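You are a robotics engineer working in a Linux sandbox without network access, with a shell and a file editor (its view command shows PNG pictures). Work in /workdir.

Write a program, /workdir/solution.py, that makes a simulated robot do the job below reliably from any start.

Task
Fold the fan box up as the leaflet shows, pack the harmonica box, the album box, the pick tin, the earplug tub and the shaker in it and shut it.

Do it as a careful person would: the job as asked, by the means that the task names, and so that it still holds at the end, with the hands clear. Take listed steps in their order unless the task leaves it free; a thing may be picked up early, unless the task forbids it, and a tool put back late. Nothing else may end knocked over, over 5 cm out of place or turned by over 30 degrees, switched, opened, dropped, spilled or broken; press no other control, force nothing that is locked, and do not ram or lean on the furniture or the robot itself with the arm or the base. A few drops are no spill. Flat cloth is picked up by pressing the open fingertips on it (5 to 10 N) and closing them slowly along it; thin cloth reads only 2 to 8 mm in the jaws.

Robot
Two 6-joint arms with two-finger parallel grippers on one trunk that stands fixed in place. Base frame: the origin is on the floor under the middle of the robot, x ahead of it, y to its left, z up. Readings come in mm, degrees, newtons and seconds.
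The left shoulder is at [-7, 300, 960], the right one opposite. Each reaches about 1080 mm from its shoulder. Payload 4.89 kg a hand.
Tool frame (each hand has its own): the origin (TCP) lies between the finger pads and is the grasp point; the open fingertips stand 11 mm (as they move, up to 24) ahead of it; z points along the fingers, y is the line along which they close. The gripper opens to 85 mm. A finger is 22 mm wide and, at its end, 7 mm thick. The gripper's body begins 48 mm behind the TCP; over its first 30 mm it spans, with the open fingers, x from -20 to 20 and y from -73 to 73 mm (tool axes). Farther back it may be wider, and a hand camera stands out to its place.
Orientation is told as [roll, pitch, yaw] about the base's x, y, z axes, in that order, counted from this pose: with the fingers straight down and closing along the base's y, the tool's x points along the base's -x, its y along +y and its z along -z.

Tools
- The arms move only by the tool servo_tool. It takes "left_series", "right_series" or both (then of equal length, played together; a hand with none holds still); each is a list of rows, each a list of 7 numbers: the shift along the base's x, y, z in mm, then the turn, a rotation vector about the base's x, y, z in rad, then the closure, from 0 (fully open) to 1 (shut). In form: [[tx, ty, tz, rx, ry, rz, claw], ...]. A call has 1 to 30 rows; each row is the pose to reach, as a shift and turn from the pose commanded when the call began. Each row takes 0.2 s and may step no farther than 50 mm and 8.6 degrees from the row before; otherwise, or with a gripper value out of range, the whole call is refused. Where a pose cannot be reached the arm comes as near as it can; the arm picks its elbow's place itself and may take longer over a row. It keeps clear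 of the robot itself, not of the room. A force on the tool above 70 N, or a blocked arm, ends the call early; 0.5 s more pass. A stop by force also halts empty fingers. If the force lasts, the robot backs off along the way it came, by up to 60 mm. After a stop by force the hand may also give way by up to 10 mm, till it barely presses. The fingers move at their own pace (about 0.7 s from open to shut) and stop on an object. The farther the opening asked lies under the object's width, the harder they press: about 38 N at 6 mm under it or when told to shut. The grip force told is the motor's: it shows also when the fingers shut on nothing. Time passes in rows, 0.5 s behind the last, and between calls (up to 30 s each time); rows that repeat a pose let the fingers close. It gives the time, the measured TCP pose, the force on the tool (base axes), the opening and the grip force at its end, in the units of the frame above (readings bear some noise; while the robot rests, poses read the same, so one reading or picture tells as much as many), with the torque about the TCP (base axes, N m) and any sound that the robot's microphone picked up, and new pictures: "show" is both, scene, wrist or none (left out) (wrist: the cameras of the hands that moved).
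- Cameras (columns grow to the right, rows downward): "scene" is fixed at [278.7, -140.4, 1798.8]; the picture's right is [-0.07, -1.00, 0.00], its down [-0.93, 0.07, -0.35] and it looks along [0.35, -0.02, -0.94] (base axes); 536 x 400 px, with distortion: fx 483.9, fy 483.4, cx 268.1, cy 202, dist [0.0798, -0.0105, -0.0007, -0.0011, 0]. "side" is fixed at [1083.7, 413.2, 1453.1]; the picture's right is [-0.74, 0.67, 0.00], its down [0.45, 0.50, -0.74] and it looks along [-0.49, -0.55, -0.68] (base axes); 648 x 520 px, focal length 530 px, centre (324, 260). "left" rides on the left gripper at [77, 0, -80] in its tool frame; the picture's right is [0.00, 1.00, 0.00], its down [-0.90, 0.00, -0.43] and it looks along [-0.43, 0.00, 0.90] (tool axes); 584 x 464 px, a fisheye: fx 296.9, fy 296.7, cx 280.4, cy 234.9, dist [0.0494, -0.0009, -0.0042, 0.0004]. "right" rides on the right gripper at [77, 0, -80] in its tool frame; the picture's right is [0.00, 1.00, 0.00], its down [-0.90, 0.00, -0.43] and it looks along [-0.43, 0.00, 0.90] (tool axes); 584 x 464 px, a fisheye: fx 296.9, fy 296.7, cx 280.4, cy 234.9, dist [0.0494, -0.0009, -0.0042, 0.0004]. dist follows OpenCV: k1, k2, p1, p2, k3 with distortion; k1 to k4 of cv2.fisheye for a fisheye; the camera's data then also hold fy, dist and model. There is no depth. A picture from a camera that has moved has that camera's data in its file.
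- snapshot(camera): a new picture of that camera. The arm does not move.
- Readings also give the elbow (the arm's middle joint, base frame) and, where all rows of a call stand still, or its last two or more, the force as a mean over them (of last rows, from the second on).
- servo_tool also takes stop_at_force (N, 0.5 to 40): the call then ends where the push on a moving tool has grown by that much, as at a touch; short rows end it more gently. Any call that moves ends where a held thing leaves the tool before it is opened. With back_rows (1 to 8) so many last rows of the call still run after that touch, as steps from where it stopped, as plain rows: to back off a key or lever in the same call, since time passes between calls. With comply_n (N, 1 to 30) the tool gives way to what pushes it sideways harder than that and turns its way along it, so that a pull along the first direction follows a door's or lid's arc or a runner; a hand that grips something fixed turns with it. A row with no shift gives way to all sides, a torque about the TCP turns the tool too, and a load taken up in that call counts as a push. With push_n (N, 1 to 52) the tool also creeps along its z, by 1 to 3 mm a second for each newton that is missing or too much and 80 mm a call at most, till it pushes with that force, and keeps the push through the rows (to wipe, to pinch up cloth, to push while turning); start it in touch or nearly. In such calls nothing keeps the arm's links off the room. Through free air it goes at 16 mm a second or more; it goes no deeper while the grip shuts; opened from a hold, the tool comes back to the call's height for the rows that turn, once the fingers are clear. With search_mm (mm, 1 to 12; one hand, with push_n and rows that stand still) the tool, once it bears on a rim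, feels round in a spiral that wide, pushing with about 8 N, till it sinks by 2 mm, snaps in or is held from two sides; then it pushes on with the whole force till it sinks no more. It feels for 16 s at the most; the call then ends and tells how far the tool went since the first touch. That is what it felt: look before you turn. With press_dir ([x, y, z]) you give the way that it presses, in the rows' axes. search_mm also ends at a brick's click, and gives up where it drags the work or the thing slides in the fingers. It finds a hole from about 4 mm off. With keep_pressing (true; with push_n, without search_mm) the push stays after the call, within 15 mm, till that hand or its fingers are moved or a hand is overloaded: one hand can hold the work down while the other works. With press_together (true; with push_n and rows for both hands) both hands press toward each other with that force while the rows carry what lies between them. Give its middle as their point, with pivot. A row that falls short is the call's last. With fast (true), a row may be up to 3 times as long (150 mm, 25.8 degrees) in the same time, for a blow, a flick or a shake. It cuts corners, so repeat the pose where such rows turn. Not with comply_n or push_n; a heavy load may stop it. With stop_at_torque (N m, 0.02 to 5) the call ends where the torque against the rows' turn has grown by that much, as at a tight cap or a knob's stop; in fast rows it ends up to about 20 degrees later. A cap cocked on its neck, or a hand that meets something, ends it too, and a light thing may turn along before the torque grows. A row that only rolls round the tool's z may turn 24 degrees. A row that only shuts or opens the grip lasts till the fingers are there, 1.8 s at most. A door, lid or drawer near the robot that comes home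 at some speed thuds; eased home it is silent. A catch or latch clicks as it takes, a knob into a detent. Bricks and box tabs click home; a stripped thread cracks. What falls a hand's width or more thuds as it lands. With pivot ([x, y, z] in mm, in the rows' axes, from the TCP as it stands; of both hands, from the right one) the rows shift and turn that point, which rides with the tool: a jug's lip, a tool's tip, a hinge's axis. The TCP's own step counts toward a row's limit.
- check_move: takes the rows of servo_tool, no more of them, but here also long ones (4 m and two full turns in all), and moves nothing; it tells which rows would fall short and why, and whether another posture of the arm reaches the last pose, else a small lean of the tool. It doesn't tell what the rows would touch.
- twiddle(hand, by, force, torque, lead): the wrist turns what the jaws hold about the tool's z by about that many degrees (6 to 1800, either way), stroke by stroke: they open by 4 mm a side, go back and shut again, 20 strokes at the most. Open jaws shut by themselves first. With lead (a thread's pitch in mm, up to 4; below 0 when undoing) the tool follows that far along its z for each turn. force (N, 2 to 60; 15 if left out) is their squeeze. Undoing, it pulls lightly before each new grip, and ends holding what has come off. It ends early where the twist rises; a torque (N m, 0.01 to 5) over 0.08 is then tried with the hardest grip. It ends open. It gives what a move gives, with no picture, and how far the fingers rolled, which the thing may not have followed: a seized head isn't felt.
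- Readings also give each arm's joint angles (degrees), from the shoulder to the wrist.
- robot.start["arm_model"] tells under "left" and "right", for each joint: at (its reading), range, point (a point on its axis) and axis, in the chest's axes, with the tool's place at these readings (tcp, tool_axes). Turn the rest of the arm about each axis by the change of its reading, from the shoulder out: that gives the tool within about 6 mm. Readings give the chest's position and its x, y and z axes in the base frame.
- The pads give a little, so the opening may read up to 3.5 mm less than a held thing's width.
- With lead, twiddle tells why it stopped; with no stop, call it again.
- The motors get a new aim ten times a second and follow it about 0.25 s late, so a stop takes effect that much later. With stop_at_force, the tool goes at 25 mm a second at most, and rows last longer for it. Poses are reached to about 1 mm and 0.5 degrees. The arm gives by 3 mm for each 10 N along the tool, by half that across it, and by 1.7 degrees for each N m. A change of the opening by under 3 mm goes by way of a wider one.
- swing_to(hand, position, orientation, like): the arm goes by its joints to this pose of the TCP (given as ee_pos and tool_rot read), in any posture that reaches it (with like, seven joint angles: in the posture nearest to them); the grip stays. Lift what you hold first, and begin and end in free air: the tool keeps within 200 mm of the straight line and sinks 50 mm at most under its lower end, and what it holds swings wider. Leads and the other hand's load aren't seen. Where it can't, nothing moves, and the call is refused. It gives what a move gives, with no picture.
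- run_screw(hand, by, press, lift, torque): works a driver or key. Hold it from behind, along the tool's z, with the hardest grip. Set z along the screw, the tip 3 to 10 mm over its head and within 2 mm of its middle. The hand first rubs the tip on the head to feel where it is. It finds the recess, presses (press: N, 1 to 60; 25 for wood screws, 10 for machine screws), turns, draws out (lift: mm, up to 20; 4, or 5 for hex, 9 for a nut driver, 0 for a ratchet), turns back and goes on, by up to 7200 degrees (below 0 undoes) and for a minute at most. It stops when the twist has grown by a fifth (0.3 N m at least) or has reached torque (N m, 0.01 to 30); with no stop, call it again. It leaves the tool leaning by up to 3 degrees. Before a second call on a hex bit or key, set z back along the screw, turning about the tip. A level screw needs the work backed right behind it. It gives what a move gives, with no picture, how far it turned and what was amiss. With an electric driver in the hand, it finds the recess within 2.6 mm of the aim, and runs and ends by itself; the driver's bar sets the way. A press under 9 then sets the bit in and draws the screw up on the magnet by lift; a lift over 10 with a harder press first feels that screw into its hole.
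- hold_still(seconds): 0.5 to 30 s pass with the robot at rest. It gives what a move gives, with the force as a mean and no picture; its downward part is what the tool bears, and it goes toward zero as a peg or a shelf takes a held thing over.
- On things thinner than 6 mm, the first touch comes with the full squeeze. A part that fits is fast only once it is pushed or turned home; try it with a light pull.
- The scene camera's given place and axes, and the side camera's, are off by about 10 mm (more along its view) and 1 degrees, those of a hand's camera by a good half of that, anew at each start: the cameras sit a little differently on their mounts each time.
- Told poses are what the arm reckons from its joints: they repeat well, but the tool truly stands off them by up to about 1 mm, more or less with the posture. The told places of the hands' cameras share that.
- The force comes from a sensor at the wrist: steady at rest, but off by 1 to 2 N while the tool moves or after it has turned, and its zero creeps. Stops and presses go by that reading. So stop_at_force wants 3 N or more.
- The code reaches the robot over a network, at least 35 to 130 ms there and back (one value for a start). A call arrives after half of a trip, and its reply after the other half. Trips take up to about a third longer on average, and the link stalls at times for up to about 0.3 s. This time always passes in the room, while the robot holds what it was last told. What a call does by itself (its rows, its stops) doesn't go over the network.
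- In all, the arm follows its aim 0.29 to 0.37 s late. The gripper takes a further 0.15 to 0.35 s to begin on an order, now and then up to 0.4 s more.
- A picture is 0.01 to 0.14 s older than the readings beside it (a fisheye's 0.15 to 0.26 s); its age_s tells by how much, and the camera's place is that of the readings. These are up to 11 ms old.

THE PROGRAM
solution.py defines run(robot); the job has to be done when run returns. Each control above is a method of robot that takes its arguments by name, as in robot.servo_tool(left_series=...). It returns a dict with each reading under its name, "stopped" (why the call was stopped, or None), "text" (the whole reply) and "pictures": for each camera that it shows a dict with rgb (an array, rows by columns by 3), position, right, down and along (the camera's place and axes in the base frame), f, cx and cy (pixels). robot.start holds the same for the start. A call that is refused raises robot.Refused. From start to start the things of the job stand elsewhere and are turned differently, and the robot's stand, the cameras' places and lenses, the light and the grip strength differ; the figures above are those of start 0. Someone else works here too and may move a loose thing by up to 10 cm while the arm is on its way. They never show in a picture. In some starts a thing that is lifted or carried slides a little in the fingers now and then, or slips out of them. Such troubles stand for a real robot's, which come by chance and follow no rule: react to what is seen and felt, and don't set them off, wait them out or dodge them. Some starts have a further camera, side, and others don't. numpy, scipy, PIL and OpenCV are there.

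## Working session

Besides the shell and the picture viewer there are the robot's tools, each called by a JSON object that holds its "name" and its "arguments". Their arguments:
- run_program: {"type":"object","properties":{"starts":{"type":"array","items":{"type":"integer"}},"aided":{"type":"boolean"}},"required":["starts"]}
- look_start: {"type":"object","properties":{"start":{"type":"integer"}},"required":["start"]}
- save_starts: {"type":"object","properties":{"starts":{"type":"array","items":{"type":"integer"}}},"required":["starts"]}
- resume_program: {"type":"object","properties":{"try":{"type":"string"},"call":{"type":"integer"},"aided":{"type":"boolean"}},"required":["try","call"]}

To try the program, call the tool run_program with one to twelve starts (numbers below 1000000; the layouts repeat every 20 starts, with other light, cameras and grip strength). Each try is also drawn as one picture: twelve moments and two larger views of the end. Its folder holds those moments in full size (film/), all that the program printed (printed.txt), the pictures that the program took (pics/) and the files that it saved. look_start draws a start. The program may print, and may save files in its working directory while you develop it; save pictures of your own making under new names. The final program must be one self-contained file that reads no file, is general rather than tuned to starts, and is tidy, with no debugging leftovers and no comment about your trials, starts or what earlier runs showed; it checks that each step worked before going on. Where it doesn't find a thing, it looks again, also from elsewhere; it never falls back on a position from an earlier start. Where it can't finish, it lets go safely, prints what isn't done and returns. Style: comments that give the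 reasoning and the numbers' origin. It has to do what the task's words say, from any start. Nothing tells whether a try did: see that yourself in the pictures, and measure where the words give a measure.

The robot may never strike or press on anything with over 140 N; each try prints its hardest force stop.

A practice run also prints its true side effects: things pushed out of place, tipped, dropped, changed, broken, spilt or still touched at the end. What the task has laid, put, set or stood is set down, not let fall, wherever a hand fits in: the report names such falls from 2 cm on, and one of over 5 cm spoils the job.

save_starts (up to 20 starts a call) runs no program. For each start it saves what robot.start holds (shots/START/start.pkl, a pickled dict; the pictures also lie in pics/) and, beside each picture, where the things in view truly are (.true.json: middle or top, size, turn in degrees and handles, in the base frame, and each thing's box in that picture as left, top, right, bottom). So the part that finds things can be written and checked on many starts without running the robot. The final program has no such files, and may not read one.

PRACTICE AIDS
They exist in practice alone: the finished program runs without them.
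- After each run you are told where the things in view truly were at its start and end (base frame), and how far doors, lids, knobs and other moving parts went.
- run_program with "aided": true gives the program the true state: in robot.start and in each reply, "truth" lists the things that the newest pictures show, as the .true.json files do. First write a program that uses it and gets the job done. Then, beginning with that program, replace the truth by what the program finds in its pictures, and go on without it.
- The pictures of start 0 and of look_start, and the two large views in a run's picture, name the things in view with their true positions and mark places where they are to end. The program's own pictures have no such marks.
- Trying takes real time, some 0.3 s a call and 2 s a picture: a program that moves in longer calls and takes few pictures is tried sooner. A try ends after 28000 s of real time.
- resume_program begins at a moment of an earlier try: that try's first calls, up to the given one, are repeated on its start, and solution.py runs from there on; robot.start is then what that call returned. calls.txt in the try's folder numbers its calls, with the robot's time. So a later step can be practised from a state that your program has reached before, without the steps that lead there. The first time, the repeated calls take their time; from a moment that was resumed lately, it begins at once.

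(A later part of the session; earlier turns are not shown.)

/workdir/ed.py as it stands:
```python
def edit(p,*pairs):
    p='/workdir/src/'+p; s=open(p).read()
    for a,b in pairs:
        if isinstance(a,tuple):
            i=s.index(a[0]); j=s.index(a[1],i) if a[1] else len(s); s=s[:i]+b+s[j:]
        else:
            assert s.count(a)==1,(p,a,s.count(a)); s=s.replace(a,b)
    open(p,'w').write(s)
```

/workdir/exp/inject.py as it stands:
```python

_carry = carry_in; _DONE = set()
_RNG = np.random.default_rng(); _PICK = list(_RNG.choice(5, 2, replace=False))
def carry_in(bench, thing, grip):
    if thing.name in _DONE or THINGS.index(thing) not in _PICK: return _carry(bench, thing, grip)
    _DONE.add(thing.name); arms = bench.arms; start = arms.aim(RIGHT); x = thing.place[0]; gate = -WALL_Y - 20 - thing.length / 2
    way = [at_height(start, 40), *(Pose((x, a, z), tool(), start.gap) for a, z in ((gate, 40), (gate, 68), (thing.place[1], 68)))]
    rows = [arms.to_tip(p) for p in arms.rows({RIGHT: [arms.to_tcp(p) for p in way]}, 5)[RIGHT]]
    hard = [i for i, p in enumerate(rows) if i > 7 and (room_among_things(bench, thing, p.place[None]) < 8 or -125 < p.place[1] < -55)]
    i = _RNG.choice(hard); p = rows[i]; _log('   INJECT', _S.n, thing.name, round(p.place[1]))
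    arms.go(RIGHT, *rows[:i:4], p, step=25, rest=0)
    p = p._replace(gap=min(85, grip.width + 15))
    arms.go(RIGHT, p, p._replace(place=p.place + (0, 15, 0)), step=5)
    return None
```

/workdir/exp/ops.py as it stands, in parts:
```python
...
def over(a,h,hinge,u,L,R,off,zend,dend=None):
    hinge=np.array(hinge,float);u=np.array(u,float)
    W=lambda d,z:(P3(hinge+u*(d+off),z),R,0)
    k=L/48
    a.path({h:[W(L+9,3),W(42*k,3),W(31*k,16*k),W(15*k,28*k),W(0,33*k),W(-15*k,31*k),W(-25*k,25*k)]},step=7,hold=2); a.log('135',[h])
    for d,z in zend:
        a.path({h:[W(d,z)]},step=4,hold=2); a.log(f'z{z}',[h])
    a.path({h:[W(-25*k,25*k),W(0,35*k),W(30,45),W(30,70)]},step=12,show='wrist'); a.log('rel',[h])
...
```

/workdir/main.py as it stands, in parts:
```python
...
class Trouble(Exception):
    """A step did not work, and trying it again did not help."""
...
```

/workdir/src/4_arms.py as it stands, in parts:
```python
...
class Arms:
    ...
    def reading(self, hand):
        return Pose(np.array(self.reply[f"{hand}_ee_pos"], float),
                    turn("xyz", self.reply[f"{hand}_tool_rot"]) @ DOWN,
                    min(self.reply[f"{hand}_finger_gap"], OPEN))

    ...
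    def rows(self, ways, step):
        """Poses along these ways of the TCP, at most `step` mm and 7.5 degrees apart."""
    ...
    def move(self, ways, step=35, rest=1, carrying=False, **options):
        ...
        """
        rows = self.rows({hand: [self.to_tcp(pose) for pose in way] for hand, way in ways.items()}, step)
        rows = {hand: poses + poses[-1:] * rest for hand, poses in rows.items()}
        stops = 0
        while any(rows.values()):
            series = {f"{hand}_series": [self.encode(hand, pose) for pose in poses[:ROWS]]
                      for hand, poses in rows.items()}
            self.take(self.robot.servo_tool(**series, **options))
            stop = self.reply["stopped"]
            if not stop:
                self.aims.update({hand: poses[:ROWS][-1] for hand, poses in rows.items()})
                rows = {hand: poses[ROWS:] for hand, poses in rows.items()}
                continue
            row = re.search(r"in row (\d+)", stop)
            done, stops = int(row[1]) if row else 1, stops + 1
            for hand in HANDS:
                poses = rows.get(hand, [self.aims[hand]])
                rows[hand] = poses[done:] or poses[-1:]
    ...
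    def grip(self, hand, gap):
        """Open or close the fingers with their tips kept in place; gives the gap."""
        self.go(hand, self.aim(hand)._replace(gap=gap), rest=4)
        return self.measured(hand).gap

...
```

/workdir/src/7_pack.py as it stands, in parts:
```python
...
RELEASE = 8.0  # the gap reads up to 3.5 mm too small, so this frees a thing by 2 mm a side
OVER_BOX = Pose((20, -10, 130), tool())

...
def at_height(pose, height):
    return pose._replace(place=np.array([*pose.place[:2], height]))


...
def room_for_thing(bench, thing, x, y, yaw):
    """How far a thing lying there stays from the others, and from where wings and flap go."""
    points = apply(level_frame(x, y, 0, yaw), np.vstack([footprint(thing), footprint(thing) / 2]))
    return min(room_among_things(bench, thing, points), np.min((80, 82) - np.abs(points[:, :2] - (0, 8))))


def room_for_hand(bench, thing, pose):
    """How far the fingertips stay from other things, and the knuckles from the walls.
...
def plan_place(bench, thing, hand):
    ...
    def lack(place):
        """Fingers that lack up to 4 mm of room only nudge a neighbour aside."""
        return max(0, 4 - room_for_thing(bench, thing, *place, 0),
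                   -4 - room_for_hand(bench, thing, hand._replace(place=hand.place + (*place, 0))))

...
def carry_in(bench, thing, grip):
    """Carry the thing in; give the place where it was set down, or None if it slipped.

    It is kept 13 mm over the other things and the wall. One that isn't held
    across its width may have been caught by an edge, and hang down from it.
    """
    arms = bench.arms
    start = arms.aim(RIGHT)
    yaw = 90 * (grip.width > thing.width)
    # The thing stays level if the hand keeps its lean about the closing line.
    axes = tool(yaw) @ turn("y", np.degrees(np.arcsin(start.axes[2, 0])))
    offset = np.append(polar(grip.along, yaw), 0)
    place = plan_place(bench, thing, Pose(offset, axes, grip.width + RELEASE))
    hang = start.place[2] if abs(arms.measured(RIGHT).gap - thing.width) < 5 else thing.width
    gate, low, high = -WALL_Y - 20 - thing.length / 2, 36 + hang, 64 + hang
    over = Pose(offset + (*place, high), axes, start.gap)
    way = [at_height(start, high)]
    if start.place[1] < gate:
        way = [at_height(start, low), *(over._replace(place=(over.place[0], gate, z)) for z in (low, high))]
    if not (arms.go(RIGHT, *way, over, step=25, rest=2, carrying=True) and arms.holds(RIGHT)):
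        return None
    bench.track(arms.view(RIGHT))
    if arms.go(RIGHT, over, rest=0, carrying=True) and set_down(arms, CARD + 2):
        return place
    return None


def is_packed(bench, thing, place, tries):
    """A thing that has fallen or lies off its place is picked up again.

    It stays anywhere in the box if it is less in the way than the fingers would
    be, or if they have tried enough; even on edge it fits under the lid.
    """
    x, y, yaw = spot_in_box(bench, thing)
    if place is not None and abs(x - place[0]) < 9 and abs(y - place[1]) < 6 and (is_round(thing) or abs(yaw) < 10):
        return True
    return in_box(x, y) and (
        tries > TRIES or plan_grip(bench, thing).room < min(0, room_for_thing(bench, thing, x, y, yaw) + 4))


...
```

```bash
cd /workdir && for d in 035_start8 030_start0 030_start4 030_start5 030_start14 030_start15; do echo == $d; grep 'WT=' runs/$d/log.txt | grep IW= | sed -E 's/^([0-9]+) t=[0-9]+ (\w+):.*(WT=[0-9]+) (IW=[0-9]+).*/\2 \3 \4/' | uniq | tail -14 | tr '\n' ';'; echo; done
```

```text
== 035_start8
pick_up WT=85 IW=94;carry_in WT=85 IW=94;set_down WT=85 IW=94;pack WT=85 IW=94;pick_up WT=85 IW=94;carry_in WT=85 IW=94;set_down WT=85 IW=94;pack WT=85 IW=94;swing_lid_over WT=85 IW=94;swing_lid_over WT=84 IW=96;swing_lid_over WT=83 IW=96;swing_lid_over WT=82 IW=97;tuck_flap WT=82 IW=97;shut WT=82 IW=97;
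== 030_start0
carry_in WT=82 IW=97;set_down WT=82 IW=97;pack WT=82 IW=97;pick_up WT=82 IW=97;carry_in WT=82 IW=97;set_down WT=82 IW=97;pack WT=82 IW=97;swing_lid_over WT=82 IW=97;swing_lid_over WT=82 IW=99;swing_lid_over WT=81 IW=99;swing_lid_over WT=80 IW=99;swing_lid_over WT=79 IW=100;tuck_flap WT=79 IW=100;shut WT=79 IW=100;
== 030_start4
pick_up WT=85 IW=94;carry_in WT=85 IW=94;set_down WT=85 IW=94;pack WT=85 IW=94;pick_up WT=85 IW=94;carry_in WT=85 IW=94;set_down WT=85 IW=94;pack WT=85 IW=94;swing_lid_over WT=85 IW=94;swing_lid_over WT=85 IW=95;swing_lid_over WT=84 IW=96;swing_lid_over WT=83 IW=96;tuck_flap WT=83 IW=96;shut WT=83 IW=96;
== 030_start5
pack WT=86 IW=94;carry_in WT=86 IW=94;set_down WT=86 IW=94;pack WT=86 IW=94;pick_up WT=86 IW=94;carry_in WT=86 IW=94;set_down WT=86 IW=94;pack WT=86 IW=94;swing_lid_over WT=86 IW=94;swing_lid_over WT=85 IW=95;swing_lid_over WT=84 IW=96;swing_lid_over WT=83 IW=96;tuck_flap WT=83 IW=96;shut WT=83 IW=96;
== 030_start14
set_down WT=81 IW=98;pack WT=81 IW=98;pick_up WT=81 IW=98;pack WT=81 IW=98;pick_up WT=81 IW=98;carry_in WT=81 IW=98;set_down WT=81 IW=98;pack WT=81 IW=98;swing_lid_over WT=81 IW=98;swing_lid_over WT=80 IW=100;swing_lid_over WT=79 IW=100;swing_lid_over WT=78 IW=101;tuck_flap WT=78 IW=101;shut WT=78 IW=101;
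== 030_start15
pick_up WT=82 IW=96;carry_in WT=82 IW=96;set_down WT=82 IW=96;pack WT=82 IW=96;pick_up WT=82 IW=96;carry_in WT=82 IW=96;set_down WT=82 IW=96;pack WT=82 IW=96;swing_lid_over WT=82 IW=96;swing_lid_over WT=82 IW=98;swing_lid_over WT=80 IW=98;swing_lid_over WT=80 IW=99;tuck_flap WT=80 IW=99;shut WT=80 IW=99;
```

```bash
cd /workdir && grep -E 'slide_box|swing_lid|tuck_flap|shut' runs/035_start8/log.txt | sed -E 's/LS=.*FW=/FW=/' | cut -c1-200; grep -E 'seat_tabs|slide_box' runs/033_start8/log.txt | tail -12 | sed -E 's/LS=.*FW=/FW=/' | cut -c1-200
```

```text
14 t=501 slide_box:941 R[ 19.5  -9.9 129.9] g0 F[ 2.5 -2.3  0.1] | FW=89 WT=87 IW=92 FL=53 box[579, -20, 741] 0
   TRACK 15 slide_box:941 True 135/0.96 136/0.96 err [ 0.8  0.8  1.4 -0.1]
16 t=503 slide_box:945 R[ -0.3 -93.4  37.9] g40 F[ 2.  -2.3  0.4] | FW=89 WT=87 IW=92 FL=53 box[579, -20, 741] 0
17 t=505 slide_box:946 R[ -0.1 -93.3  37.1] g10 F[ 2.5 -2.5 -0.1] | FW=90 WT=87 IW=94 FL=53 box[579, -19, 742] 0
18 t=507 slide_box:950 R[ -0.2 -93.2  37.7] g10 F[ 2.1 -1.8 -0.2] | FW=90 WT=86 IW=94 FL=53 box[579, 20, 742] 0
19 t=508 slide_box:950 R[  0.1 -93.3  37.6] g10 F[ 2.5 -2.4  0.9] | FW=90 WT=86 IW=94 FL=53 box[579, 20, 742] 0
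20 t=509 slide_box:954 R[ -0.1 -93.1  38. ] g40 F[ 2.4 -2.7  0.9] | FW=89 WT=85 IW=94 FL=53 box[579, 20, 741] 0
21 t=511 slide_box:955 R[  0.1 -93.4  74.8] g40 F[ 2.3 -1.6  0.6] | FW=89 WT=85 IW=94 FL=53 box[579, 20, 741] 0
22 t=512 slide_box:941 R[ 19.6  -9.8 129.9] g0 F[ 2.3 -1.4  0.1] | FW=89 WT=85 IW=94 FL=53 box[579, 20, 741] 0
   TRACK 23 slide_box:941 True 142/0.96 142/0.96 err [0.7 0.7 1.4 0.2]
STEP shut 99
100 t=679 swing_lid_over:1373 L[ -0.2 400.5 199.9] g0 F[-1.  -2.3 -0.2] R[ -0.6 -93.2  90.1] g30 F[-0.1  0.2 -0. ] | FW=89 WT=85 IW=94 FL=53 box[580, 20, 741] 0
   TRACK 101 swing_lid_over:1374 True 139/0.99 139/0.99 err [ 0.1 -0.3  1.4 -0. ]
102 t=682 swing_lid_over:1375 L[ -0.7 362.   47.2] g0 F[-1.  -2.2  0. ] R[ -0.5 -93.6  28.1] g30 F[-0.3 -0.2  0.2] | FW=89 WT=85 IW=94 LID=-1 FL=53 box[580, 20, 741] 0
103 t=684 swing_lid_over:1376 R[ -0.5 -93.5  27.5] g10 F[ 0.2 -0.1  0.6] | FW=90 WT=84 IW=96 LID=-1 FL=53 box[580, 20, 742] 0
105 t=693 swing_lid_over:1380 L[ -0.7  57.5 172.2] g0 F[-0.9 -1.2 -0.7] | LFE=90 RFE=90 FW=90 WT=84 IW=96 LID=21 LW=92 RW=91 FL=53 box[580, 19, 742] 0
106 t=695 swing_lid_over:1381 R[ -0.4 -93.8  28.1] g30 F[-0.5  0.2  0.3] | LFE=90 RFE=90 FW=89 WT=83 IW=96 LID=21 LW=92 RW=91 FL=53 box[580, 19, 741] 0
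107 t=700 swing_lid_over:1382 R[  -0.4 -139.7   24.3] g43 F[ 2.5 -2.   0.5] | LFE=90 RFE=90 FW=89 WT=83 IW=96 LID=20 LW=92 RW=91 FL=53 box[580, 19, 741] 0
108 t=701 swing_lid_over:1384 R[  -0.9 -107.8   24.2] g40 F[ 3.2 -2.9 -1. ] | LFE=90 RFE=90 FW=90 WT=83 IW=96 LID=20 LW=92 RW=91 FL=53 box[580, 19, 741] 0
110 t=709 swing_lid_over:1385 L[-0.7 64.5 54.7] g85 F[-0.7  2.1  3.1] | LFE=90 RFE=90 LBE=91 FW=90 WT=82 IW=97 BW=91 LID=69 FL=53 box[580, 19, 741] 0
111 t=711 swing_lid_over:1388 R[  -0.6 -161.3   58.3] g40 F[ 3.  -2.4  0.2] | LBE=91 RBE=93 FW=90 WT=82 IW=97 BW=90 LID=69 LW=92 FL=53 box[580, 19, 741] 0
112 t=712 tuck_flap:1394 L[-0.6 64.5 54.8] g85 F[-0.4 -0.   3.4] | LFE=90 LBE=91 RBE=93 FW=90 WT=82 IW=97 BW=90 LID=69 FL=53 box[580, 19, 741] 0
113 t=716 tuck_flap:1396 L[-0.5 65.2 59.5] g85 F[-3.8  4.4 13. ] R[ -0.5 -86.6  56.6] g40 F[ 3.5 -6.4 -3.1] | LFE=90 LBE=89 RBE=89 FW=90 WT=82 IW=97 BW=84 LID=71 FL=89 box[580, 19, 741] 0
114 t=718 tuck_flap:1397 L[ 0.6 61.  50.4] g85 F[-1.2  3.2 10.7] | LFE=90 LBE=89 RBE=89 FW=90 WT=82 IW=97 BW=86 LID=82 FL=114 box[581, 19, 741] 0
115 t=720 tuck_flap:1398 R[  -0.4 -160.6   58.1] g40 F[ 2.9 -1.2  0.7] | LBE=89 RBE=89 FW=89 WT=82 IW=97 BW=88 LID=84 LW=92 FL=92 box[580, 19, 741] 0
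116 t=722 tuck_flap:1399 L[ 0.1 59.8 41. ] g85 F[0.8 1.3 3. ] | LBE=90 RBE=90 FW=90 WT=82 IW=97 BW=89 LID=92 LW=92 FL=88 box[580, 19, 741] 0
118 t=734 shut:1411 L[ -0.7  70.8 112.8] g85 F[-0.3  0.4  0.8] | LFE=90 RFE=90 LBE=90 FW=90 WT=82 IW=97 BW=89 LID=92 FL=88 box[580, 19, 741] 0
119 t=739 shut:1413 L[-60.7 219.9 169.9] g85 F[ 0.7 -0.2  0. ] R[  -0.5 -169.9  109.6] g0 F[-0.  -0.3 -0.2] | LFE=90 RFE=90 LBE=90 FW=90 WT=82 IW=97 BW=89 LID=92 FL=88 box[580, 19, 741] 0
   TRACK 121 shut:1415 True 138/0.99 137/0.99 err [0.2 0.7 1.4 0.1]
125 t=291 seat_tabs:1072 R[ 59.4 -93.3  23.9] g30 F[0.5 0.9 0.5] | FW=89 WT=89 IW=90 box[578, 69, 742] 1
126 t=295 seat_tabs:1073 L[-40.2 249.9 130. ] g0 F[-0.1  0.1 -0.9] R[ 59.9 -93.7  74.9] g30 F[0.  1.1 0. ] | RS=89 LFE=90 RFE=90 FW=89 WT=89 IW=90 box[578, 69, 742] 1
129 t=302 slide_box:941 R[   9.3 -109.6  129.7] g0 F[0.6 1.1 0.3] | RS=89 LFE=90 RFE=90 FW=89 WT=89 IW=90 box[578, 69, 742] 1
   TRACK 130 slide_box:941 True 150/0.97 150/0.97 err [2.  0.4 1.4 0.4]
131 t=304 slide_box:945 R[ -0.4 -93.4  22.3] g40 F[-0.6  0.3  0.5] | FW=89 WT=89 IW=90 box[578, 69, 742] 1
132 t=306 slide_box:946 R[ -0.3 -93.3  21.3] g10 F[-0.4  1.1  0.4] | FW=90 WT=89 IW=92 box[578, 69, 741] 1
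133 t=307 slide_box:950 R[ -0.2 -93.3  21.3] g10 F[-0.6  1.1  0.3] | FW=90 WT=89 IW=92 box[578, 69, 742] 1
134 t=309 slide_box:950 R[  0.  -93.3  21.6] g10 F[-0.5  0.4  0.9] | FW=90 WT=89 IW=92 box[576, -21, 742] 0
135 t=311 slide_box:954 R[ -0.2 -93.3  22.6] g41 F[0.5 0.9 0.7] | FW=89 WT=87 IW=92 box[576, -21, 741] 0
136 t=312 slide_box:955 R[ -0.5 -93.6  74.8] g41 F[-0.1  0.2 -0.8] | FW=89 WT=87 IW=92 box[576, -21, 741] 0
137 t=314 slide_box:941 R[   9.8 -110.1  129.9] g0 F[-0.5  0.2  0.3] | RS=89 LFE=90 RFE=90 FW=89 WT=87 IW=92 box[576, -21, 741] 0
   TRACK 138 slide_box:941 True 138/0.97 138/0.97 err [ 1.5  0.3  1.4 -0.1]
```

```bash
cd /workdir && sed -i 's/choice(5, 2,/choice(5, 5,/' exp/inject.py && ./mkres 033_start8 pack exp/inject.py
```

```text
step starts at call 208
```

{"name": "resume_program", "arguments": {"try": "033_start8", "call": 208, "aided": true}}

```text
start 8: the program ran to its end; ended at 754 s after 122 calls; force stops 0; side effects: fan picks was dropped, not set down; fan album was dropped, not set down; album box was let fall 6 cm into its place; pick tin was let fall 5 cm into its place; picture: runs/036_start8/film.png
truly, at the start (base frame, mm): fan box middle [614.0, 41.0, 741.0], turned 14.0 degrees; harmonica box middle [640.0, -283.0, 751.0], turned 89.0 degrees; fan box inside top [614.0, 42.0, 743.0], turned 14.0 degrees; album box middle [715.0, -264.0, 749.0], turned -15.0 degrees; pick tin middle [541.0, -213.0, 749.0], turned -97.0 degrees; earplug tub middle [569.0, -369.0, 750.0], turned -158.0 degrees; shaker middle [664.0, -400.0, 751.0], turned 137.0 degrees; fan box back wall middle [584.0, 157.0, 741.0], turned to -0.0 degrees (shut 90.0, open 0.0); fan box right side middle [726.0, 70.0, 741.0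], turned to 0.0 degrees (shut 90.0, open 0.0); fan box left side middle [502.0, 12.0, 741.0], turned to 0.0 degrees (shut 90.0, open 0.0); fan box front wall middle [645.0, -76.0, 741.0], turned to -0.0 degrees (shut 90.0, open 0.0); fan box right back ear middle [696.0, 186.0, 741.0], turned to 0.0 degrees (shut 90.0, open 0.0); fan box left back ear middle [472.0, 128.0, 741.0], turned to 0.0 degrees (shut 90.0, open 0.0); fan box wall top middle [651.0, -103.0, 741.0], turned to -0.0 degrees (shut 90.0, open 0.0); fan box right front ear middle [757.0, -49.0, 741.0], turned to -0.0 degrees (shut 90.0, open 0.0); fan box left front ear middle [533.0, -107.0, 741.0], turned to -0.0 degrees (shut 90.0, open 0.0)
truly, at the end (base frame, mm): fan box middle [578.0, 19.0, 741.0], turned 0.0 degrees; harmonica box middle [562.0, 84.0, 754.0], turned -180.0 degrees; fan box inside top [578.0, 21.0, 743.0], turned 0.0 degrees; album box middle [542.0, -38.0, 752.0], turned 0.0 degrees; pick tin middle [626.0, -14.0, 752.0], turned -5.0 degrees; earplug tub middle [631.0, 39.0, 753.0], turned -65.0 degrees; shaker middle [554.0, 40.0, 754.0], turned 0.0 degrees; fan box wall top middle [578.0, -74.0, 790.0], turned to 82.2 degrees (shut 90.0, open 0.0); fan box front wall middle [578.0, -78.0, 766.0], turned to 89.5 degrees (shut 90.0, open 0.0); fan box inner wall middle [578.0, -71.0, 767.0], turned to 96.9 degrees (shut 90.0, open 0.0); fan box lid flap middle [578.0, -67.0, 765.0], turned to 87.7 degrees (shut 90.0, open 0.0); fan box lid middle [578.0, 25.0, 787.0], turned to 92.4 degrees (shut 90.0, open 0.0); fan box left back ear middle [514.0, 113.0, 766.0], turned to 89.5 degrees (shut 90.0, open 0.0); fan box back wall middle [578.0, 116.0, 766.0], turned to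 89.2 degrees (shut 90.0, open 0.0); fan box left lid wing middle [492.0, 22.0, 768.0], turned to 92.2 degrees (shut 90.0, open 0.0); fan box right lid wing middle [665.0, 22.0, 768.0], turned to 90.6 degrees (shut 90.0, open 0.0)
truly, parts that move: fan box back wall turns from 90 (shut) to 0 (open) degrees: -0 at the start, -0 to 90.6 on the way, 89.2 at the end; fan box right side turns from 90 (shut) to 0 (open) degrees: 0 at the start, 0 to 89.1 on the way, 89.1 at the end; fan box left side turns from 90 (shut) to 0 (open) degrees: 0 at the start, 0 to 89.2 on the way, 89.2 at the end; fan box front wall turns from 90 (shut) to 0 (open) degrees: -0 at the start, -0 to 89.6 on the way, 89.5 at the end; fan box right back ear turns from 90 (shut) to 0 (open) degrees: 0 at the start, 0 to 93 on the way, 89.5 at the end; fan box left back ear turns from 90 (shut) to 0 (open) degrees: 0 at the start, 0 to 91.4 on the way, 89.5 at the end; fan box wall top turns from 90 (shut) to 0 (open) degrees: -0 at the start, -0 to 86.8 on the way, 82.2 at the end; fan box right front ear turns from 90 (shut) to 0 (open) degrees: -0 at the start, -0 to 89.6 on the way, 89.6 at the end
The fan box is folded, packed and shut.
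```

{"name": "resume_program", "arguments": {"try": "033_start8", "call": 208, "aided": true}}

```text
start 8: the program ran to its end; ended at 830 s after 161 calls; force stops 0; side effects: harmonica box was let fall 4 cm into its place; picture: runs/037_start8/film.png
truly, at the start (base frame, mm): fan box middle [614.0, 41.0, 741.0], turned 14.0 degrees; harmonica box middle [640.0, -283.0, 751.0], turned 89.0 degrees; fan box inside top [614.0, 42.0, 743.0], turned 14.0 degrees; album box middle [715.0, -264.0, 749.0], turned -15.0 degrees; pick tin middle [541.0, -213.0, 749.0], turned -97.0 degrees; earplug tub middle [569.0, -369.0, 750.0], turned -158.0 degrees; shaker middle [664.0, -400.0, 751.0], turned 137.0 degrees; fan box back wall middle [584.0, 157.0, 741.0], turned to -0.0 degrees (shut 90.0, open 0.0); fan box right side middle [726.0, 70.0, 741.0], turned to 0.0 degrees (shut 90.0, open 0.0); fan box left side middle [502.0, 12.0, 741.0], turned to 0.0 degrees (shut 90.0, open 0.0); fan box front wall middle [645.0, -76.0, 741.0], turned to -0.0 degrees (shut 90.0, open 0.0); fan box right back ear middle [696.0, 186.0, 741.0], turned to 0.0 degrees (shut 90.0, open 0.0); fan box left back ear middle [472.0, 128.0, 741.0], turned to 0.0 degrees (shut 90.0, open 0.0); fan box wall top middle [651.0, -103.0, 741.0], turned to -0.0 degrees (shut 90.0, open 0.0); fan box right front ear middle [757.0, -49.0, 741.0], turned to -0.0 degrees (shut 90.0, open 0.0); fan box left front ear middle [533.0, -107.0, 741.0], turned to -0.0 degrees (shut 90.0, open 0.0)
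truly, at the end (base frame, mm): fan box middle [580.0, 19.0, 741.0], turned 0.0 degrees; harmonica box middle [554.0, -41.0, 758.0], turned 179.0 degrees; fan box inside top [580.0, 21.0, 743.0], turned 0.0 degrees; album box middle [555.0, -6.0, 752.0], turned 179.0 degrees; pick tin middle [591.0, 85.0, 752.0], turned 0.0 degrees; earplug tub middle [631.0, 40.0, 753.0], turned 112.0 degrees; shaker middle [546.0, 33.0, 754.0], turned 175.0 degrees; fan box wall top middle [580.0, -75.0, 790.0], turned to 81.2 degrees (shut 90.0, open 0.0); fan box front wall middle [580.0, -78.0, 766.0], turned to 89.5 degrees (shut 90.0, open 0.0); fan box inner wall middle [580.0, -71.0, 767.0], turned to 97.9 degrees (shut 90.0, open 0.0); fan box lid flap middle [580.0, -67.0, 765.0], turned to 87.0 degrees (shut 90.0, open 0.0); fan box lid middle [580.0, 25.0, 787.0], turned to 92.9 degrees (shut 90.0, open 0.0); fan box left back ear middle [515.0, 112.0, 766.0], turned to 89.5 degrees (shut 90.0, open 0.0); fan box back wall middle [580.0, 116.0, 766.0], turned to 88.6 degrees (shut 90.0, open 0.0); fan box left lid wing middle [493.0, 22.0, 768.0], turned to 92.2 degrees (shut 90.0, open 0.0); fan box left side middle [488.0, 19.0, 766.0], turned to 89.4 degrees (shut 90.0, open 0.0)
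truly, parts that move: fan box back wall turns from 90 (shut) to 0 (open) degrees: -0 at the start, -0 to 90.6 on the way, 88.6 at the end; fan box right side turns from 90 (shut) to 0 (open) degrees: 0 at the start, 0 to 89.1 on the way, 89.1 at the end; fan box left side turns from 90 (shut) to 0 (open) degrees: 0 at the start, 0 to 89.4 on the way, 89.4 at the end; fan box front wall turns from 90 (shut) to 0 (open) degrees: -0 at the start, -0 to 89.7 on the way, 89.5 at the end; fan box right back ear turns from 90 (shut) to 0 (open) degrees: 0 at the start, 0 to 93 on the way, 89.5 at the end; fan box left back ear turns from 90 (shut) to 0 (open) degrees: 0 at the start, 0 to 91.4 on the way, 89.5 at the end; fan box wall top turns from 90 (shut) to 0 (open) degrees: -0 at the start, -0 to 86.8 on the way, 81.2 at the end; fan box right front ear turns from 90 (shut) to 0 (open) degrees: -0 at the start, -0 to 89.6 on the way, 89.6 at the end
The fan box is folded, packed and shut.
```

```bash
cd /workdir && python3 pk.py 036 037 | cut -c1-220 | head -60; ./sm 036; ./sm 037
```

```text
== runs/036_start8

2 sha-ear- p62,-272,5g52 p4g31 INJECT har-125
11 HAR[-28,-124,10,180] sha-ear- s0,-94,38g40 s38g10 s38g10 s38g10 s38g40
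25 HAR[-27,-165,10,180] SHA[86,-420,10,137] EAR[-9,-389,9,-158] ALB[137,-284,8,-15] PIC[-37,-233,8,-97] sha-ear- p-22,-166,5g51 p4g31 T s-11,64,7g31 s6g39
38 HAR[-16,65,13,-180] sha-ear- p83,-418,4g48 p4g28 INJECT sha-66
47 SHA[-28,-65,13,-179] ear- p-27,-65,13g83 p14g78 T s-25,20,19g78 s8g85
60 SHA[-24,21,13,0] ear- p-9,-389,5g62 p4g41 INJECT ear-69
69 EAR[52,-67,12,-155]  p52,-68,9g50 p9g41 T s52,20,12g41 s10g49
82 EAR[53,20,12,-65]  p136,-285,5g65 p5g44 INJECT alb-59
91 ALB[-36,-58,11,0]  p-38,-232,5g60 p4g40 INJECT pic-76
100 PIC[48,-34,11,-5] 
== runs/037_start8

2 sha-ear- p62,-272,4g52 p5g31 INJECT har-80
11 HAR[-26,-67,17,178] sha-ear- p86,-378,5g48 p4g28 INJECT sha-185 c-16,-185,40g28 c-16,-170,40g43
20 SHA[5,-188,22,158] sha[-3.9 -5.9]ear- p11,-186,4g48 p5g28 T s-26,18,8g28 s7g36
33 SHA[-33,18,13,179] ear- p-8,-348,5g62 p5g41 INJECT ear-98
42 EAR[51,-157,9,156]  p52,-156,5g62 p5g41 T s52,20,7g41 s5g49
55 EAR[52,20,12,111]  p137,-243,4g66 p5g44 INJECT alb-122
64 ALB[-37,-122,8,1] alb- A:alb[ 1.1 -21.4] p-39,-142,5g82 p6g73 T s-34,-106,57g73 s48g81
87 ALB[-46,-126,21,-4] alb-pic[0.6 5.8] A:alb[ 2.6 -18.7] s0,-94,42g42 s38g10 s38g10 s38g10 s38g40
103 ALB[-47,-151,8,0] PIC[-38,-233,8,-97]  p-47,-151,5g83 p4g69 s-25,-26,12g69 s5g77
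117 ALB[-25,-25,11,180]  p-38,-231,4g60 p4g40 INJECT pic-111
126 PIC[50,-163,8,-10]  p49,-163,5g60 p4g40 T s10,64,7g40 s6g48
139 PIC[11,65,11,0] sha- A:sha[ 2.1 -0.1]
== runs/036_start8
52 t=574 pick_up:1260 R[-27.2 -64.7  13.6] g78 F[-1.2  0.5  0.3] SHORT10 
53 t=582 carry_in:1295 R[-24.8  20.2 102.7] g78 F[ 4.3 -4.8  0.2] SHORT11 
55 t=584 carry_in:1298 R[-25.3  20.6 102.7] g78 F[ 4.4 -4.2  0.1] SHORT11 
56 t=589 set_down:1269 R[-24.7  20.1  18.8] g78 F[0.2 1.2 1.2] SHORT10 

lid 86/92.4 ;
== runs/037_start8
79 t=634 pick_up:1260 R[ -38.8 -141.6    5.5] g73 F[-0.2  1.3 -0.2] SHORT9 
80 t=638 carry_in:1295 R[ -33.6 -106.7  117.4] g73 F[-1.2  1.4 -0.4] SHORT83 
   TRACK 81 carry_in:1297 False 26/0.96 1/0.10 err [0.7 0.6 1.4 0.2]
82 t=640 carry_in:1298 R[ -33.6 -106.7  117.5] g73 F[-1.1  1.1  0. ] SHORT83 
83 t=644 set_down:1269 R[ -33.5 -106.2   56.6] g73 F[0.3 0.8 0.2] SHORT9 
108 t=691 pick_up:1260 R[ -47.  -150.5    4. ] g69 F[-1.  -0.3 -0.7] SHORT8 
110 t=699 carry_in:1295 R[-25.4 -25.8 116.5] g69 F[ 3.9 -4.7  1.2] SHORT8 
112 t=701 carry_in:1298 R[-25.8 -25.8 116.5] g69 F[ 4.  -4.4  1.2] SHORT8 
113 t=707 set_down:1269 R[-25.4 -25.5  12. ] g69 F[-0.2 -0.4 -0.3] SHORT7 
 ! 80 ['right hand out of reach, approached as far as the arm can: row 13 (row 13: joint 6 at its end (1 is at the shoulder); short by 8.0 mm and 8.0 degrees)'];
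lid 88/92.9 ;
```

```bash
cd /workdir && grep -h "out of reach" runs/0{27,28,29,30,33}*/log.txt | cut -c1-200 | head -20; grep -c "out of reach" runs/0{27,28,29,30,33}*/log.txt | grep -v ':0'; grep -h '  !' runs/0{27,28,29,30,33}*/log.txt | sed -E 's/[0-9.]+/N/g' | cut -c1-110 | sort | uniq -c | sort -rn | head
```

```text
   ! 291 ['right hand out of reach, approached as far as the arm can: row 12 (row 12: joint 6 at its end (1 is at the shoulder); short by 4.0 mm and 4.0 degrees)']
   ! 339 ['right hand out of reach, approached as far as the arm can: row 12 (row 12: joint 6 at its end (1 is at the shoulder); short by 2.0 mm and 5.0 degrees)']
runs/033_start19/log.txt:2
    109    ! N ["stopped in row N (right hand): the force on the tool changed by as much as was asked; the commanded p
     24    ! N ['stopped in row N (right hand): the held thing left the tool; the commanded pose is now the measured o
     18    ! N ['heard: click, click']
      6    ! N ['stopped in row N (left hand): the held thing left the tool; the commanded pose is now the measured on
      3    ! N ['heard: click, click', 'stopped in row N (right hand): the held thing left the tool; the commanded pos
      2    ! N ['the right forearm leant on something, up to N N', 'stops so far: N']
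      2    ! N ['right hand out of reach, approached as far as the arm can: row N (row N: joint N at its end (N is at 
      1    ! N ['the right forearm leant on something, up to N N']
      1    ! N ['the right forearm leant on something, up to N N', 'stops so far: N', 'stopped in row N (right hand): 
```

```bash
cd /workdir && python3 - <<'E'
from ed import edit
edit('4_arms.py',
('''            stop = self.reply["stopped"]
''','''            if "out of reach" in self.reply["text"]:  # that ends the call too
                self.aims.update({hand: self.reading(hand)._replace(gap=rows[hand][-1].gap) for hand in ways})
                if any(np.linalg.norm(self.aims[hand].place - rows[hand][-1].place) > 10 for hand in ways):
                    raise Trouble("a pose is out of the arm's reach")
                break
            stop = self.reply["stopped"]
'''))
edit('7_pack.py',
("yaw = 90 * (grip.width > thing.width)","yaw = -90 * (grip.width > thing.width)"),
("min(0, room_for_thing(bench, thing, x, y, yaw) + 4))","min(-NUDGE, room_for_thing(bench, thing, x, y, yaw)))"),
('''        """Fingers that lack up to 4 mm of room only nudge a neighbour aside."""
''',''),
("-4 - room_for_hand(","-NUDGE - room_for_hand("),
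("OVER_BOX = ","NUDGE = 4.0    # fingers that lack this much room only nudge a neighbour aside\nOVER_BOX = "))
E
./mkres 033_start8 pack exp/inject.py
```

```text
step starts at call 208
```

{"name": "resume_program", "arguments": {"try": "033_start8", "call": 208, "aided": true}}

```text
start 8: the program ran to its end; ended at 800 s after 167 calls; force stops 0; side effects: fan plugs was dropped, not set down; harmonica box was let fall 4 cm into its place; pick tin was let fall 4 cm into its place; earplug tub was let fall 6 cm into its place; picture: runs/038_start8/film.png
truly, at the start (base frame, mm): fan box middle [614.0, 41.0, 741.0], turned 14.0 degrees; harmonica box middle [640.0, -283.0, 751.0], turned 89.0 degrees; fan box inside top [614.0, 42.0, 743.0], turned 14.0 degrees; album box middle [715.0, -264.0, 749.0], turned -15.0 degrees; pick tin middle [541.0, -213.0, 749.0], turned -97.0 degrees; earplug tub middle [569.0, -369.0, 750.0], turned -158.0 degrees; shaker middle [664.0, -400.0, 751.0], turned 137.0 degrees; fan box back wall middle [584.0, 157.0, 741.0], turned to -0.0 degrees (shut 90.0, open 0.0); fan box right side middle [726.0, 70.0, 741.0], turned to 0.0 degrees (shut 90.0, open 0.0); fan box left side middle [502.0, 12.0, 741.0], turned to 0.0 degrees (shut 90.0, open 0.0); fan box front wall middle [645.0, -76.0, 741.0], turned to -0.0 degrees (shut 90.0, open 0.0); fan box right back ear middle [696.0, 186.0, 741.0], turned to 0.0 degrees (shut 90.0, open 0.0); fan box left back ear middle [472.0, 128.0, 741.0], turned to 0.0 degrees (shut 90.0, open 0.0); fan box wall top middle [651.0, -103.0, 741.0], turned to -0.0 degrees (shut 90.0, open 0.0); fan box right front ear middle [757.0, -49.0, 741.0], turned to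 -0.0 degrees (shut 90.0, open 0.0); fan box left front ear middle [533.0, -107.0, 741.0], turned to -0.0 degrees (shut 90.0, open 0.0)
truly, at the end (base frame, mm): fan box middle [578.0, -28.0, 741.0], turned 0.0 degrees; harmonica box middle [550.0, -104.0, 758.0], turned 180.0 degrees; fan box inside top [578.0, -26.0, 743.0], turned 0.0 degrees; album box middle [528.0, -71.0, 766.0], turned -3.0 degrees; pick tin middle [629.0, -94.0, 778.0], turned -5.0 degrees; earplug tub middle [634.0, -94.0, 753.0], turned -155.0 degrees; shaker middle [554.0, -8.0, 757.0], turned 178.0 degrees; fan box lid flap middle [579.0, 260.0, 893.0], turned to 52.9 degrees (shut 90.0, open 0.0); fan box left lid wing middle [493.0, 176.0, 839.0], turned to 92.5 degrees (shut 90.0, open 0.0); fan box lid middle [579.0, 184.0, 821.0], turned to -1.1 degrees (shut 90.0, open 0.0); fan box right lid wing middle [666.0, 175.0, 839.0], turned to 90.7 degrees (shut 90.0, open 0.0); fan box wall top middle [578.0, -121.0, 790.0], turned to 86.6 degrees (shut 90.0, open 0.0); box leaflet middle [912.0, -282.0, 873.0], turned -90.0 degrees; fan box front wall middle [578.0, -124.0, 766.0], turned to 89.4 degrees (shut 90.0, open 0.0); fan box inner wall middle [578.0, -117.0, 766.0], turned to 92.5 degrees (shut 90.0, open 0.0); fan box back wall middle [579.0, 89.0, 756.0], turned to 35.6 degrees (shut 90.0, open 0.0)
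truly, parts that move: fan box back wall turns from 90 (shut) to 0 (open) degrees: -0 at the start, -0 to 36.4 on the way, 35.6 at the end; fan box right side turns from 90 (shut) to 0 (open) degrees: 0 at the start, 0 to 89.1 on the way, 89.1 at the end; fan box left side turns from 90 (shut) to 0 (open) degrees: 0 at the start, 0 to 89.2 on the way, 89.2 at the end; fan box front wall turns from 90 (shut) to 0 (open) degrees: -0 at the start, -0 to 89.4 on the way, 89.4 at the end; fan box right back ear turns from 90 (shut) to 0 (open) degrees: 0 at the start, 0 to 93 on the way, 93 at the end; fan box left back ear turns from 90 (shut) to 0 (open) degrees: 0 at the start, 0 to 91.4 on the way, 91.3 at the end; fan box wall top turns from 90 (shut) to 0 (open) degrees: -0 at the start, -0 to 86.8 on the way, 86.6 at the end; fan box right front ear turns from 90 (shut) to 0 (open) degrees: -0 at the start, -0 to 89.6 on the way, 89.6 at the end
Stopped: the earplug tub is not to be seen. Not done: pack the five things; shut the lid.
```

```bash
cd /workdir && python3 pk.py 038 | cut -c1-220 | head -60; ./sm 038
```

```text
== runs/038_start8

2 sha-ear- p62,-273,5g52 p4g31 INJECT har-80
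11 HAR[-29,-70,17,180] sha-ear- p86,-378,4g48 p4g28 INJECT sha-105
20 SHA[-35,-116,13,174] sha-ear- A:sha- s s s s s p-33,-122,4g83 p5g76 s-25,14,15g76 s5g84
45 SHA[-24,20,16,177] ear- p-8,-348,5g62 p5g41 INJECT ear-74
54 EAR[52,-67,12,-156]  T p53,-68,38g50 p40g50 p38g13 p38g50
63  T p37g50 p40g50 p38g13 p38g50
72  T p37g50 p40g50 p38g13 p38g50
81  p137,-244,5g66 p4g44 INJECT alb-74
90 ALB[-37,-63,42,-5] har-alb- A:har-alb[18.1 -8.7] T p-23,-75,52g65 p53g10 p53g66
99 ALB[-55,-62,42,-4] har-alb- A:har[36.1 0.1]alb[-1.9 -7.9] s s s s s s s s s s s s T p-27,-70,46g39 p49g39 p49g15 p48g39
134 HAR[-28,-76,17,180] ALB[-50,-43,25,-3] PIC[-37,-185,8,-97] har- A:har[-0.4 1.5] p-37,-184,5g60 p4g40 INJECT pic-67
143 PIC[51,-66,37,-5] ear-pic[16.1 -6.6] A:ear- s s s s s s s s s s
== runs/038_start8
37 t=550 pick_up:1265 R[ -33.5 -121.8    4.8] g76 F[ 1.1  0.7 -1.2] SHORT10 
38 t=554 carry_in:1300 R[-25.5  14.2 102.2] g76 F[ 1.   0.3 -0.5] SHORT10 
40 t=555 carry_in:1303 R[-25.8  14.3 102.2] g76 F[ 0.7  0.1 -0.3] SHORT10 
41 t=560 set_down:1274 R[-25.1  14.   14.7] g76 F[ 0.8  0.9 -0.8] SHORT10 
TROUBLE Trouble('the earplug tub is not to be seen')
```

```bash
cd /workdir && python3 - <<'E'
from ed import edit
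edit('7_pack.py',
('''        way = [at_height(start, low), *(over._replace(place=(over.place[0], gate, z)) for z in (low, high))]
''','''        # In by the wall's middle: fingers could not get it out of a corner again.
        way = [at_height(start, low), *(over._replace(place=(0, gate, z)) for z in (low, high))]
'''))
E
sed -i 's/Pose((x, a, z), tool(), start.gap) for a, z in ((gate, 40), (gate, 68), (thing.place\[1\], 68))/Pose((b, a, z), tool(), start.gap) for b, a, z in ((0, gate, 40), (0, gate, 68), (x, thing.place[1], 68))/' exp/inject.py
./build dev.py
```

```text
(no output)
```

{"name": "run_program", "arguments": {"starts": [46,53,48,50,47,56,58,59,41,42,43,57], "aided": true}}

```text
start 46: the program ran to its end; ended at 668 s after 298 calls; force stops 0; side effects: none; picture: runs/039_start46/film.png
truly, at the start (base frame, mm): fan box middle [569.0, -2.0, 741.0], turned -20.0 degrees; harmonica box middle [488.0, -287.0, 751.0], turned -85.0 degrees; fan box inside top [570.0, 0.0, 743.0], turned -20.0 degrees; album box middle [632.0, -262.0, 749.0], turned 22.0 degrees; pick tin middle [650.0, -346.0, 749.0], turned 118.0 degrees; earplug tub middle [568.0, -378.0, 750.0], turned -68.0 degrees; shaker middle [486.0, -394.0, 751.0], turned -13.0 degrees; fan box left side middle [460.0, 38.0, 741.0], turned to 0.0 degrees (shut 90.0, open 0.0); fan box front wall middle [528.0, -115.0, 741.0], turned to -0.0 degrees (shut 90.0, open 0.0); fan box right side middle [678.0, -41.0, 741.0], turned to 0.0 degrees (shut 90.0, open 0.0); fan box back wall middle [610.0, 112.0, 741.0], turned to -0.0 degrees (shut 90.0, open 0.0); fan box wall top middle [518.0, -141.0, 741.0], turned to -0.0 degrees (shut 90.0, open 0.0); fan box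 left front ear middle [419.0, -77.0, 741.0], turned to -0.0 degrees (shut 90.0, open 0.0); fan box left back ear middle [502.0, 151.0, 741.0], turned to 0.0 degrees (shut 90.0, open 0.0); fan box right front ear middle [636.0, -156.0, 741.0], turned to -0.0 degrees (shut 90.0, open 0.0); fan box inner wall middle [509.0, -166.0, 741.0], turned to 0.0 degrees (shut 90.0, open 0.0)
truly, at the end (base frame, mm): fan box middle [527.0, -31.0, 741.0], turned -1.0 degrees; harmonica box middle [513.0, 38.0, 754.0], turned -2.0 degrees; fan box inside top [527.0, -30.0, 743.0], turned -1.0 degrees; album box middle [490.0, -66.0, 752.0], turned -1.0 degrees; pick tin middle [572.0, -68.0, 752.0], turned 180.0 degrees; earplug tub middle [580.0, -11.0, 753.0], turned -68.0 degrees; shaker middle [498.0, -11.0, 754.0], turned -1.0 degrees; fan box wall top middle [526.0, -125.0, 790.0], turned to 85.2 degrees (shut 90.0, open 0.0); fan box front wall middle [526.0, -128.0, 766.0], turned to 89.4 degrees (shut 90.0, open 0.0); fan box inner wall middle [526.0, -121.0, 766.0], turned to 94.0 degrees (shut 90.0, open 0.0); fan box lid flap middle [526.0, -117.0, 763.0], turned to 87.8 degrees (shut 90.0, open 0.0); fan box left front ear middle [464.0, -124.0, 766.0], turned to 89.6 degrees (shut 90.0, open 0.0); fan box right front ear middle [589.0, -125.0, 766.0], turned to 89.6 degrees (shut 90.0, open 0.0); fan box lid middle [527.0, -26.0, 786.0], turned to 92.4 degrees (shut 90.0, open 0.0); fan box left back ear middle [464.0, 63.0, 766.0], turned to 89.6 degrees (shut 90.0, open 0.0); fan box back wall middle [529.0, 66.0, 766.0], turned to 89.7 degrees (shut 90.0, open 0.0)
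truly, parts that move: fan box left side turns from 90 (shut) to 0 (open) degrees: 0 at the start, 0 to 158.8 on the way, 89.3 at the end; fan box front wall turns from 90 (shut) to 0 (open) degrees: -0 at the start, -0.1 to 90.6 on the way, 89.4 at the end; fan box right side turns from 90 (shut) to 0 (open) degrees: 0 at the start, 0 to 155.4 on the way, 89.3 at the end; fan box back wall turns from 90 (shut) to 0 (open) degrees: -0 at the start, -0.2 to 90.6 on the way, 89.7 at the end; fan box wall top turns from 90 (shut) to 0 (open) degrees: -0 at the start, -0.5 to 91.6 on the way, 85.2 at the end; fan box left front ear turns from 90 (shut) to 0 (open) degrees: -0 at the start, -72 to 162.6 on the way, 89.6 at the end; fan box left back ear turns from 90 (shut) to 0 (open) degrees: 0 at the start, -72 to 163.2 on the way, 89.6 at the end; fan box right front ear turns from 90 (shut) to 0 (open) degrees: -0 at the start, -61 to 163.1 on the way, 89.6 at the end
The fan box is folded, packed and shut.

start 53: the program ran to its end; ended at 654 s after 289 calls; force stops 0; side effects: none; picture: runs/039_start53/film.png
truly, at the start (base frame, mm): fan box middle [545.0, -38.0, 741.0], turned -21.0 degrees; harmonica box middle [409.0, -348.0, 751.0], turned -104.0 degrees; fan box inside top [546.0, -37.0, 743.0], turned -21.0 degrees; album box middle [612.0, -343.0, 749.0], turned -36.0 degrees; pick tin middle [560.0, -439.0, 749.0], turned 171.0 degrees; earplug tub middle [427.0, -541.0, 750.0], turned -165.0 degrees; shaker middle [578.0, -554.0, 751.0], turned 31.0 degrees; fan box right side middle [653.0, -79.0, 741.0], turned to 0.0 degrees (shut 90.0, open 0.0); fan box back wall middle [588.0, 75.0, 741.0], turned to -0.0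 degrees (shut 90.0, open 0.0); fan box front wall middle [502.0, -151.0, 741.0], turned to -0.0 degrees (shut 90.0, open 0.0); fan box left side middle [437.0, 3.0, 741.0], turned to 0.0 degrees (shut 90.0, open 0.0); fan box wall top middle [492.0, -177.0, 741.0], turned to -0.0 degrees (shut 90.0, open 0.0); fan box right back ear middle [696.0, 33.0, 741.0], turned to 0.0 degrees (shut 90.0, open 0.0); fan box right front ear middle [609.0, -194.0, 741.0], turned to -0.0 degrees (shut 90.0, open 0.0); fan box left back ear middle [480.0, 115.0, 741.0], turned to 0.0 degrees (shut 90.0, open 0.0); fan box inner wall middle [483.0, -202.0, 741.0], turned to 0.0 degrees (shut 90.0, open 0.0)
truly, at the end (base frame, mm): fan box middle [480.0, -40.0, 741.0], turned 1.0 degrees; harmonica box middle [464.0, 27.0, 754.0], turned 0.0 degrees; fan box inside top [480.0, -38.0, 743.0], turned 1.0 degrees; album box middle [444.0, -76.0, 752.0], turned 1.0 degrees; pick tin middle [526.0, -76.0, 752.0], turned -179.0 degrees; earplug tub middle [532.0, -19.0, 753.0], turned -165.0 degrees; shaker middle [449.0, -21.0, 754.0], turned 1.0 degrees; fan box wall top middle [481.0, -134.0, 790.0], turned to 86.5 degrees (shut 90.0, open 0.0); fan box front wall middle [481.0, -137.0, 766.0], turned to 89.4 degrees (shut 90.0, open 0.0); fan box inner wall middle [481.0, -130.0, 766.0], turned to 92.6 degrees (shut 90.0, open 0.0); fan box lid flap middle [481.0, -126.0, 764.0], turned to 87.0 degrees (shut 90.0, open 0.0); fan box left front ear middle [418.0, -134.0, 766.0], turned to 89.6 degrees (shut 90.0, open 0.0); fan box right front ear middle [543.0, -133.0, 766.0], turned to 89.6 degrees (shut 90.0, open 0.0); fan box lid middle [480.0, -34.0, 787.0], turned to 93.0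 degrees (shut 90.0, open 0.0); fan box left back ear middle [414.0, 53.0, 766.0], turned to 89.5 degrees (shut 90.0, open 0.0); fan box back wall middle [479.0, 57.0, 766.0], turned to 88.7 degrees (shut 90.0, open 0.0)
truly, parts that move: fan box right side turns from 90 (shut) to 0 (open) degrees: 0 at the start, 0 to 154.7 on the way, 89.2 at the end; fan box back wall turns from 90 (shut) to 0 (open) degrees: -0 at the start, -0.2 to 90.6 on the way, 88.7 at the end; fan box front wall turns from 90 (shut) to 0 (open) degrees: -0 at the start, -0.1 to 90.7 on the way, 89.4 at the end; fan box left side turns from 90 (shut) to 0 (open) degrees: 0 at the start, 0 to 159.4 on the way, 89.3 at the end; fan box wall top turns from 90 (shut) to 0 (open) degrees: -0 at the start, -0.7 to 91.3 on the way, 86.5 at the end; fan box right back ear turns from 90 (shut) to 0 (open) degrees: 0 at the start, -58.6 to 164 on the way, 89.5 at the end; fan box right front ear turns from 90 (shut) to 0 (open) degrees: -0 at the start, -58.7 to 163.1 on the way, 89.6 at the end; fan box left back ear turns from 90 (shut) to 0 (open) degrees: 0 at the start, -74.1 to 163.1 on the way, 89.5 at the end
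The fan box is folded, packed and shut.

start 48: the program ran to its end; ended at 718 s after 307 calls; force stops 0; side effects: none; picture: runs/039_start48/film.png
truly, at the start (base frame, mm): fan box middle [614.0, 41.0, 741.0], turned 14.0 degrees; harmonica box middle [640.0, -283.0, 751.0], turned 89.0 degrees; fan box inside top [614.0, 42.0, 743.0], turned 14.0 degrees; album box middle [715.0, -264.0, 749.0], turned -15.0 degrees; pick tin middle [541.0, -213.0, 749.0], turned -97.0 degrees; earplug tub middle [569.0, -369.0, 750.0], turned -158.0 degrees; shaker middle [664.0, -400.0, 751.0], turned 137.0 degrees; fan box right side middle [726.0, 70.0, 741.0], turned to 0.0 degrees (shut 90.0, open 0.0); fan box back wall middle [584.0, 157.0, 741.0], turned to -0.0 degrees (shut 90.0, open 0.0); fan box right back ear middle [696.0, 186.0, 741.0], turned to 0.0 degrees (shut 90.0, open 0.0); fan box front wall middle [645.0, -76.0, 741.0], turned to -0.0 degrees (shut 90.0, open 0.0); fan box left side middle [502.0, 12.0, 741.0], turned to 0.0 degrees (shut 90.0, open 0.0); fan box right front ear middle [757.0, -49.0, 741.0], turned to -0.0 degrees (shut 90.0, open 0.0); fan box wall top middle [651.0, -103.0, 741.0], turned to -0.0 degrees (shut 90.0, open 0.0); fan box left back ear middle [472.0, 128.0, 741.0], turned to 0.0 degrees (shut 90.0, open 0.0); fan box inner wall middle [658.0, -129.0, 741.0], turned to 0.0 degrees (shut 90.0, open 0.0)
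truly, at the end (base frame, mm): fan box middle [576.0, -25.0, 741.0], turned 0.0 degrees; harmonica box middle [559.0, 40.0, 754.0], turned -180.0 degrees; fan box inside top [576.0, -23.0, 743.0], turned 0.0 degrees; album box middle [541.0, -59.0, 752.0], turned 0.0 degrees; pick tin middle [620.0, -61.0, 752.0], turned 0.0 degrees; earplug tub middle [628.0, -3.0, 753.0], turned -158.0 degrees; shaker middle [545.0, -2.0, 754.0], turned -180.0 degrees; fan box wall top middle [576.0, -118.0, 790.0], turned to 85.6 degrees (shut 90.0, open 0.0); fan box front wall middle [576.0, -121.0, 766.0], turned to 89.4 degrees (shut 90.0, open 0.0); fan box inner wall middle [576.0, -114.0, 766.0], turned to 93.5 degrees (shut 90.0, open 0.0); fan box lid flap middle [576.0, -110.0, 763.0], turned to 87.2 degrees (shut 90.0, open 0.0); fan box left front ear middle [514.0, -118.0, 766.0], turned to 89.6 degrees (shut 90.0, open 0.0); fan box right front ear middle [639.0, -118.0, 766.0], turned to 89.6 degrees (shut 90.0, open 0.0); fan box lid middle [576.0, -19.0, 786.0], turned to 92.9 degrees (shut 90.0, open 0.0); fan box left back ear middle [512.0, 69.0, 766.0], turned to 89.5 degrees (shut 90.0, open 0.0); fan box back wall middle [576.0, 72.0, 766.0], turned to 89.2 degrees (shut 90.0, open 0.0)
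truly, parts that move: fan box right side turns from 90 (shut) to 0 (open) degrees: 0 at the start, 0 to 157.8 on the way, 89.4 at the end; fan box back wall turns from 90 (shut) to 0 (open) degrees: -0 at the start, -0.2 to 90.6 on the way, 89.2 at the end; fan box right back ear turns from 90 (shut) to 0 (open) degrees: 0 at the start, -68.9 to 163.4 on the way, 89.5 at the end; fan box front wall turns from 90 (shut) to 0 (open) degrees: -0 at the start, -0.1 to 90.6 on the way, 89.4 at the end; fan box left side turns from 90 (shut) to 0 (open) degrees: 0 at the start, 0 to 158.3 on the way, 89.4 at the end; fan box right front ear turns from 90 (shut) to 0 (open) degrees: -0 at the start, -69 to 162.7 on the way, 89.6 at the end; fan box wall top turns from 90 (shut) to 0 (open) degrees: -0 at the start, -0.5 to 91.9 on the way, 85.6 at the end; fan box left back ear turns from 90 (shut) to 0 (open) degrees: 0 at the start, -70.4 to 164.1 on the way, 89.5 at the end
The fan box is folded, packed and shut.

start 50: the program ran to its end; ended at 675 s after 299 calls; force stops 0; side effects: none; picture: runs/039_start50/film.png
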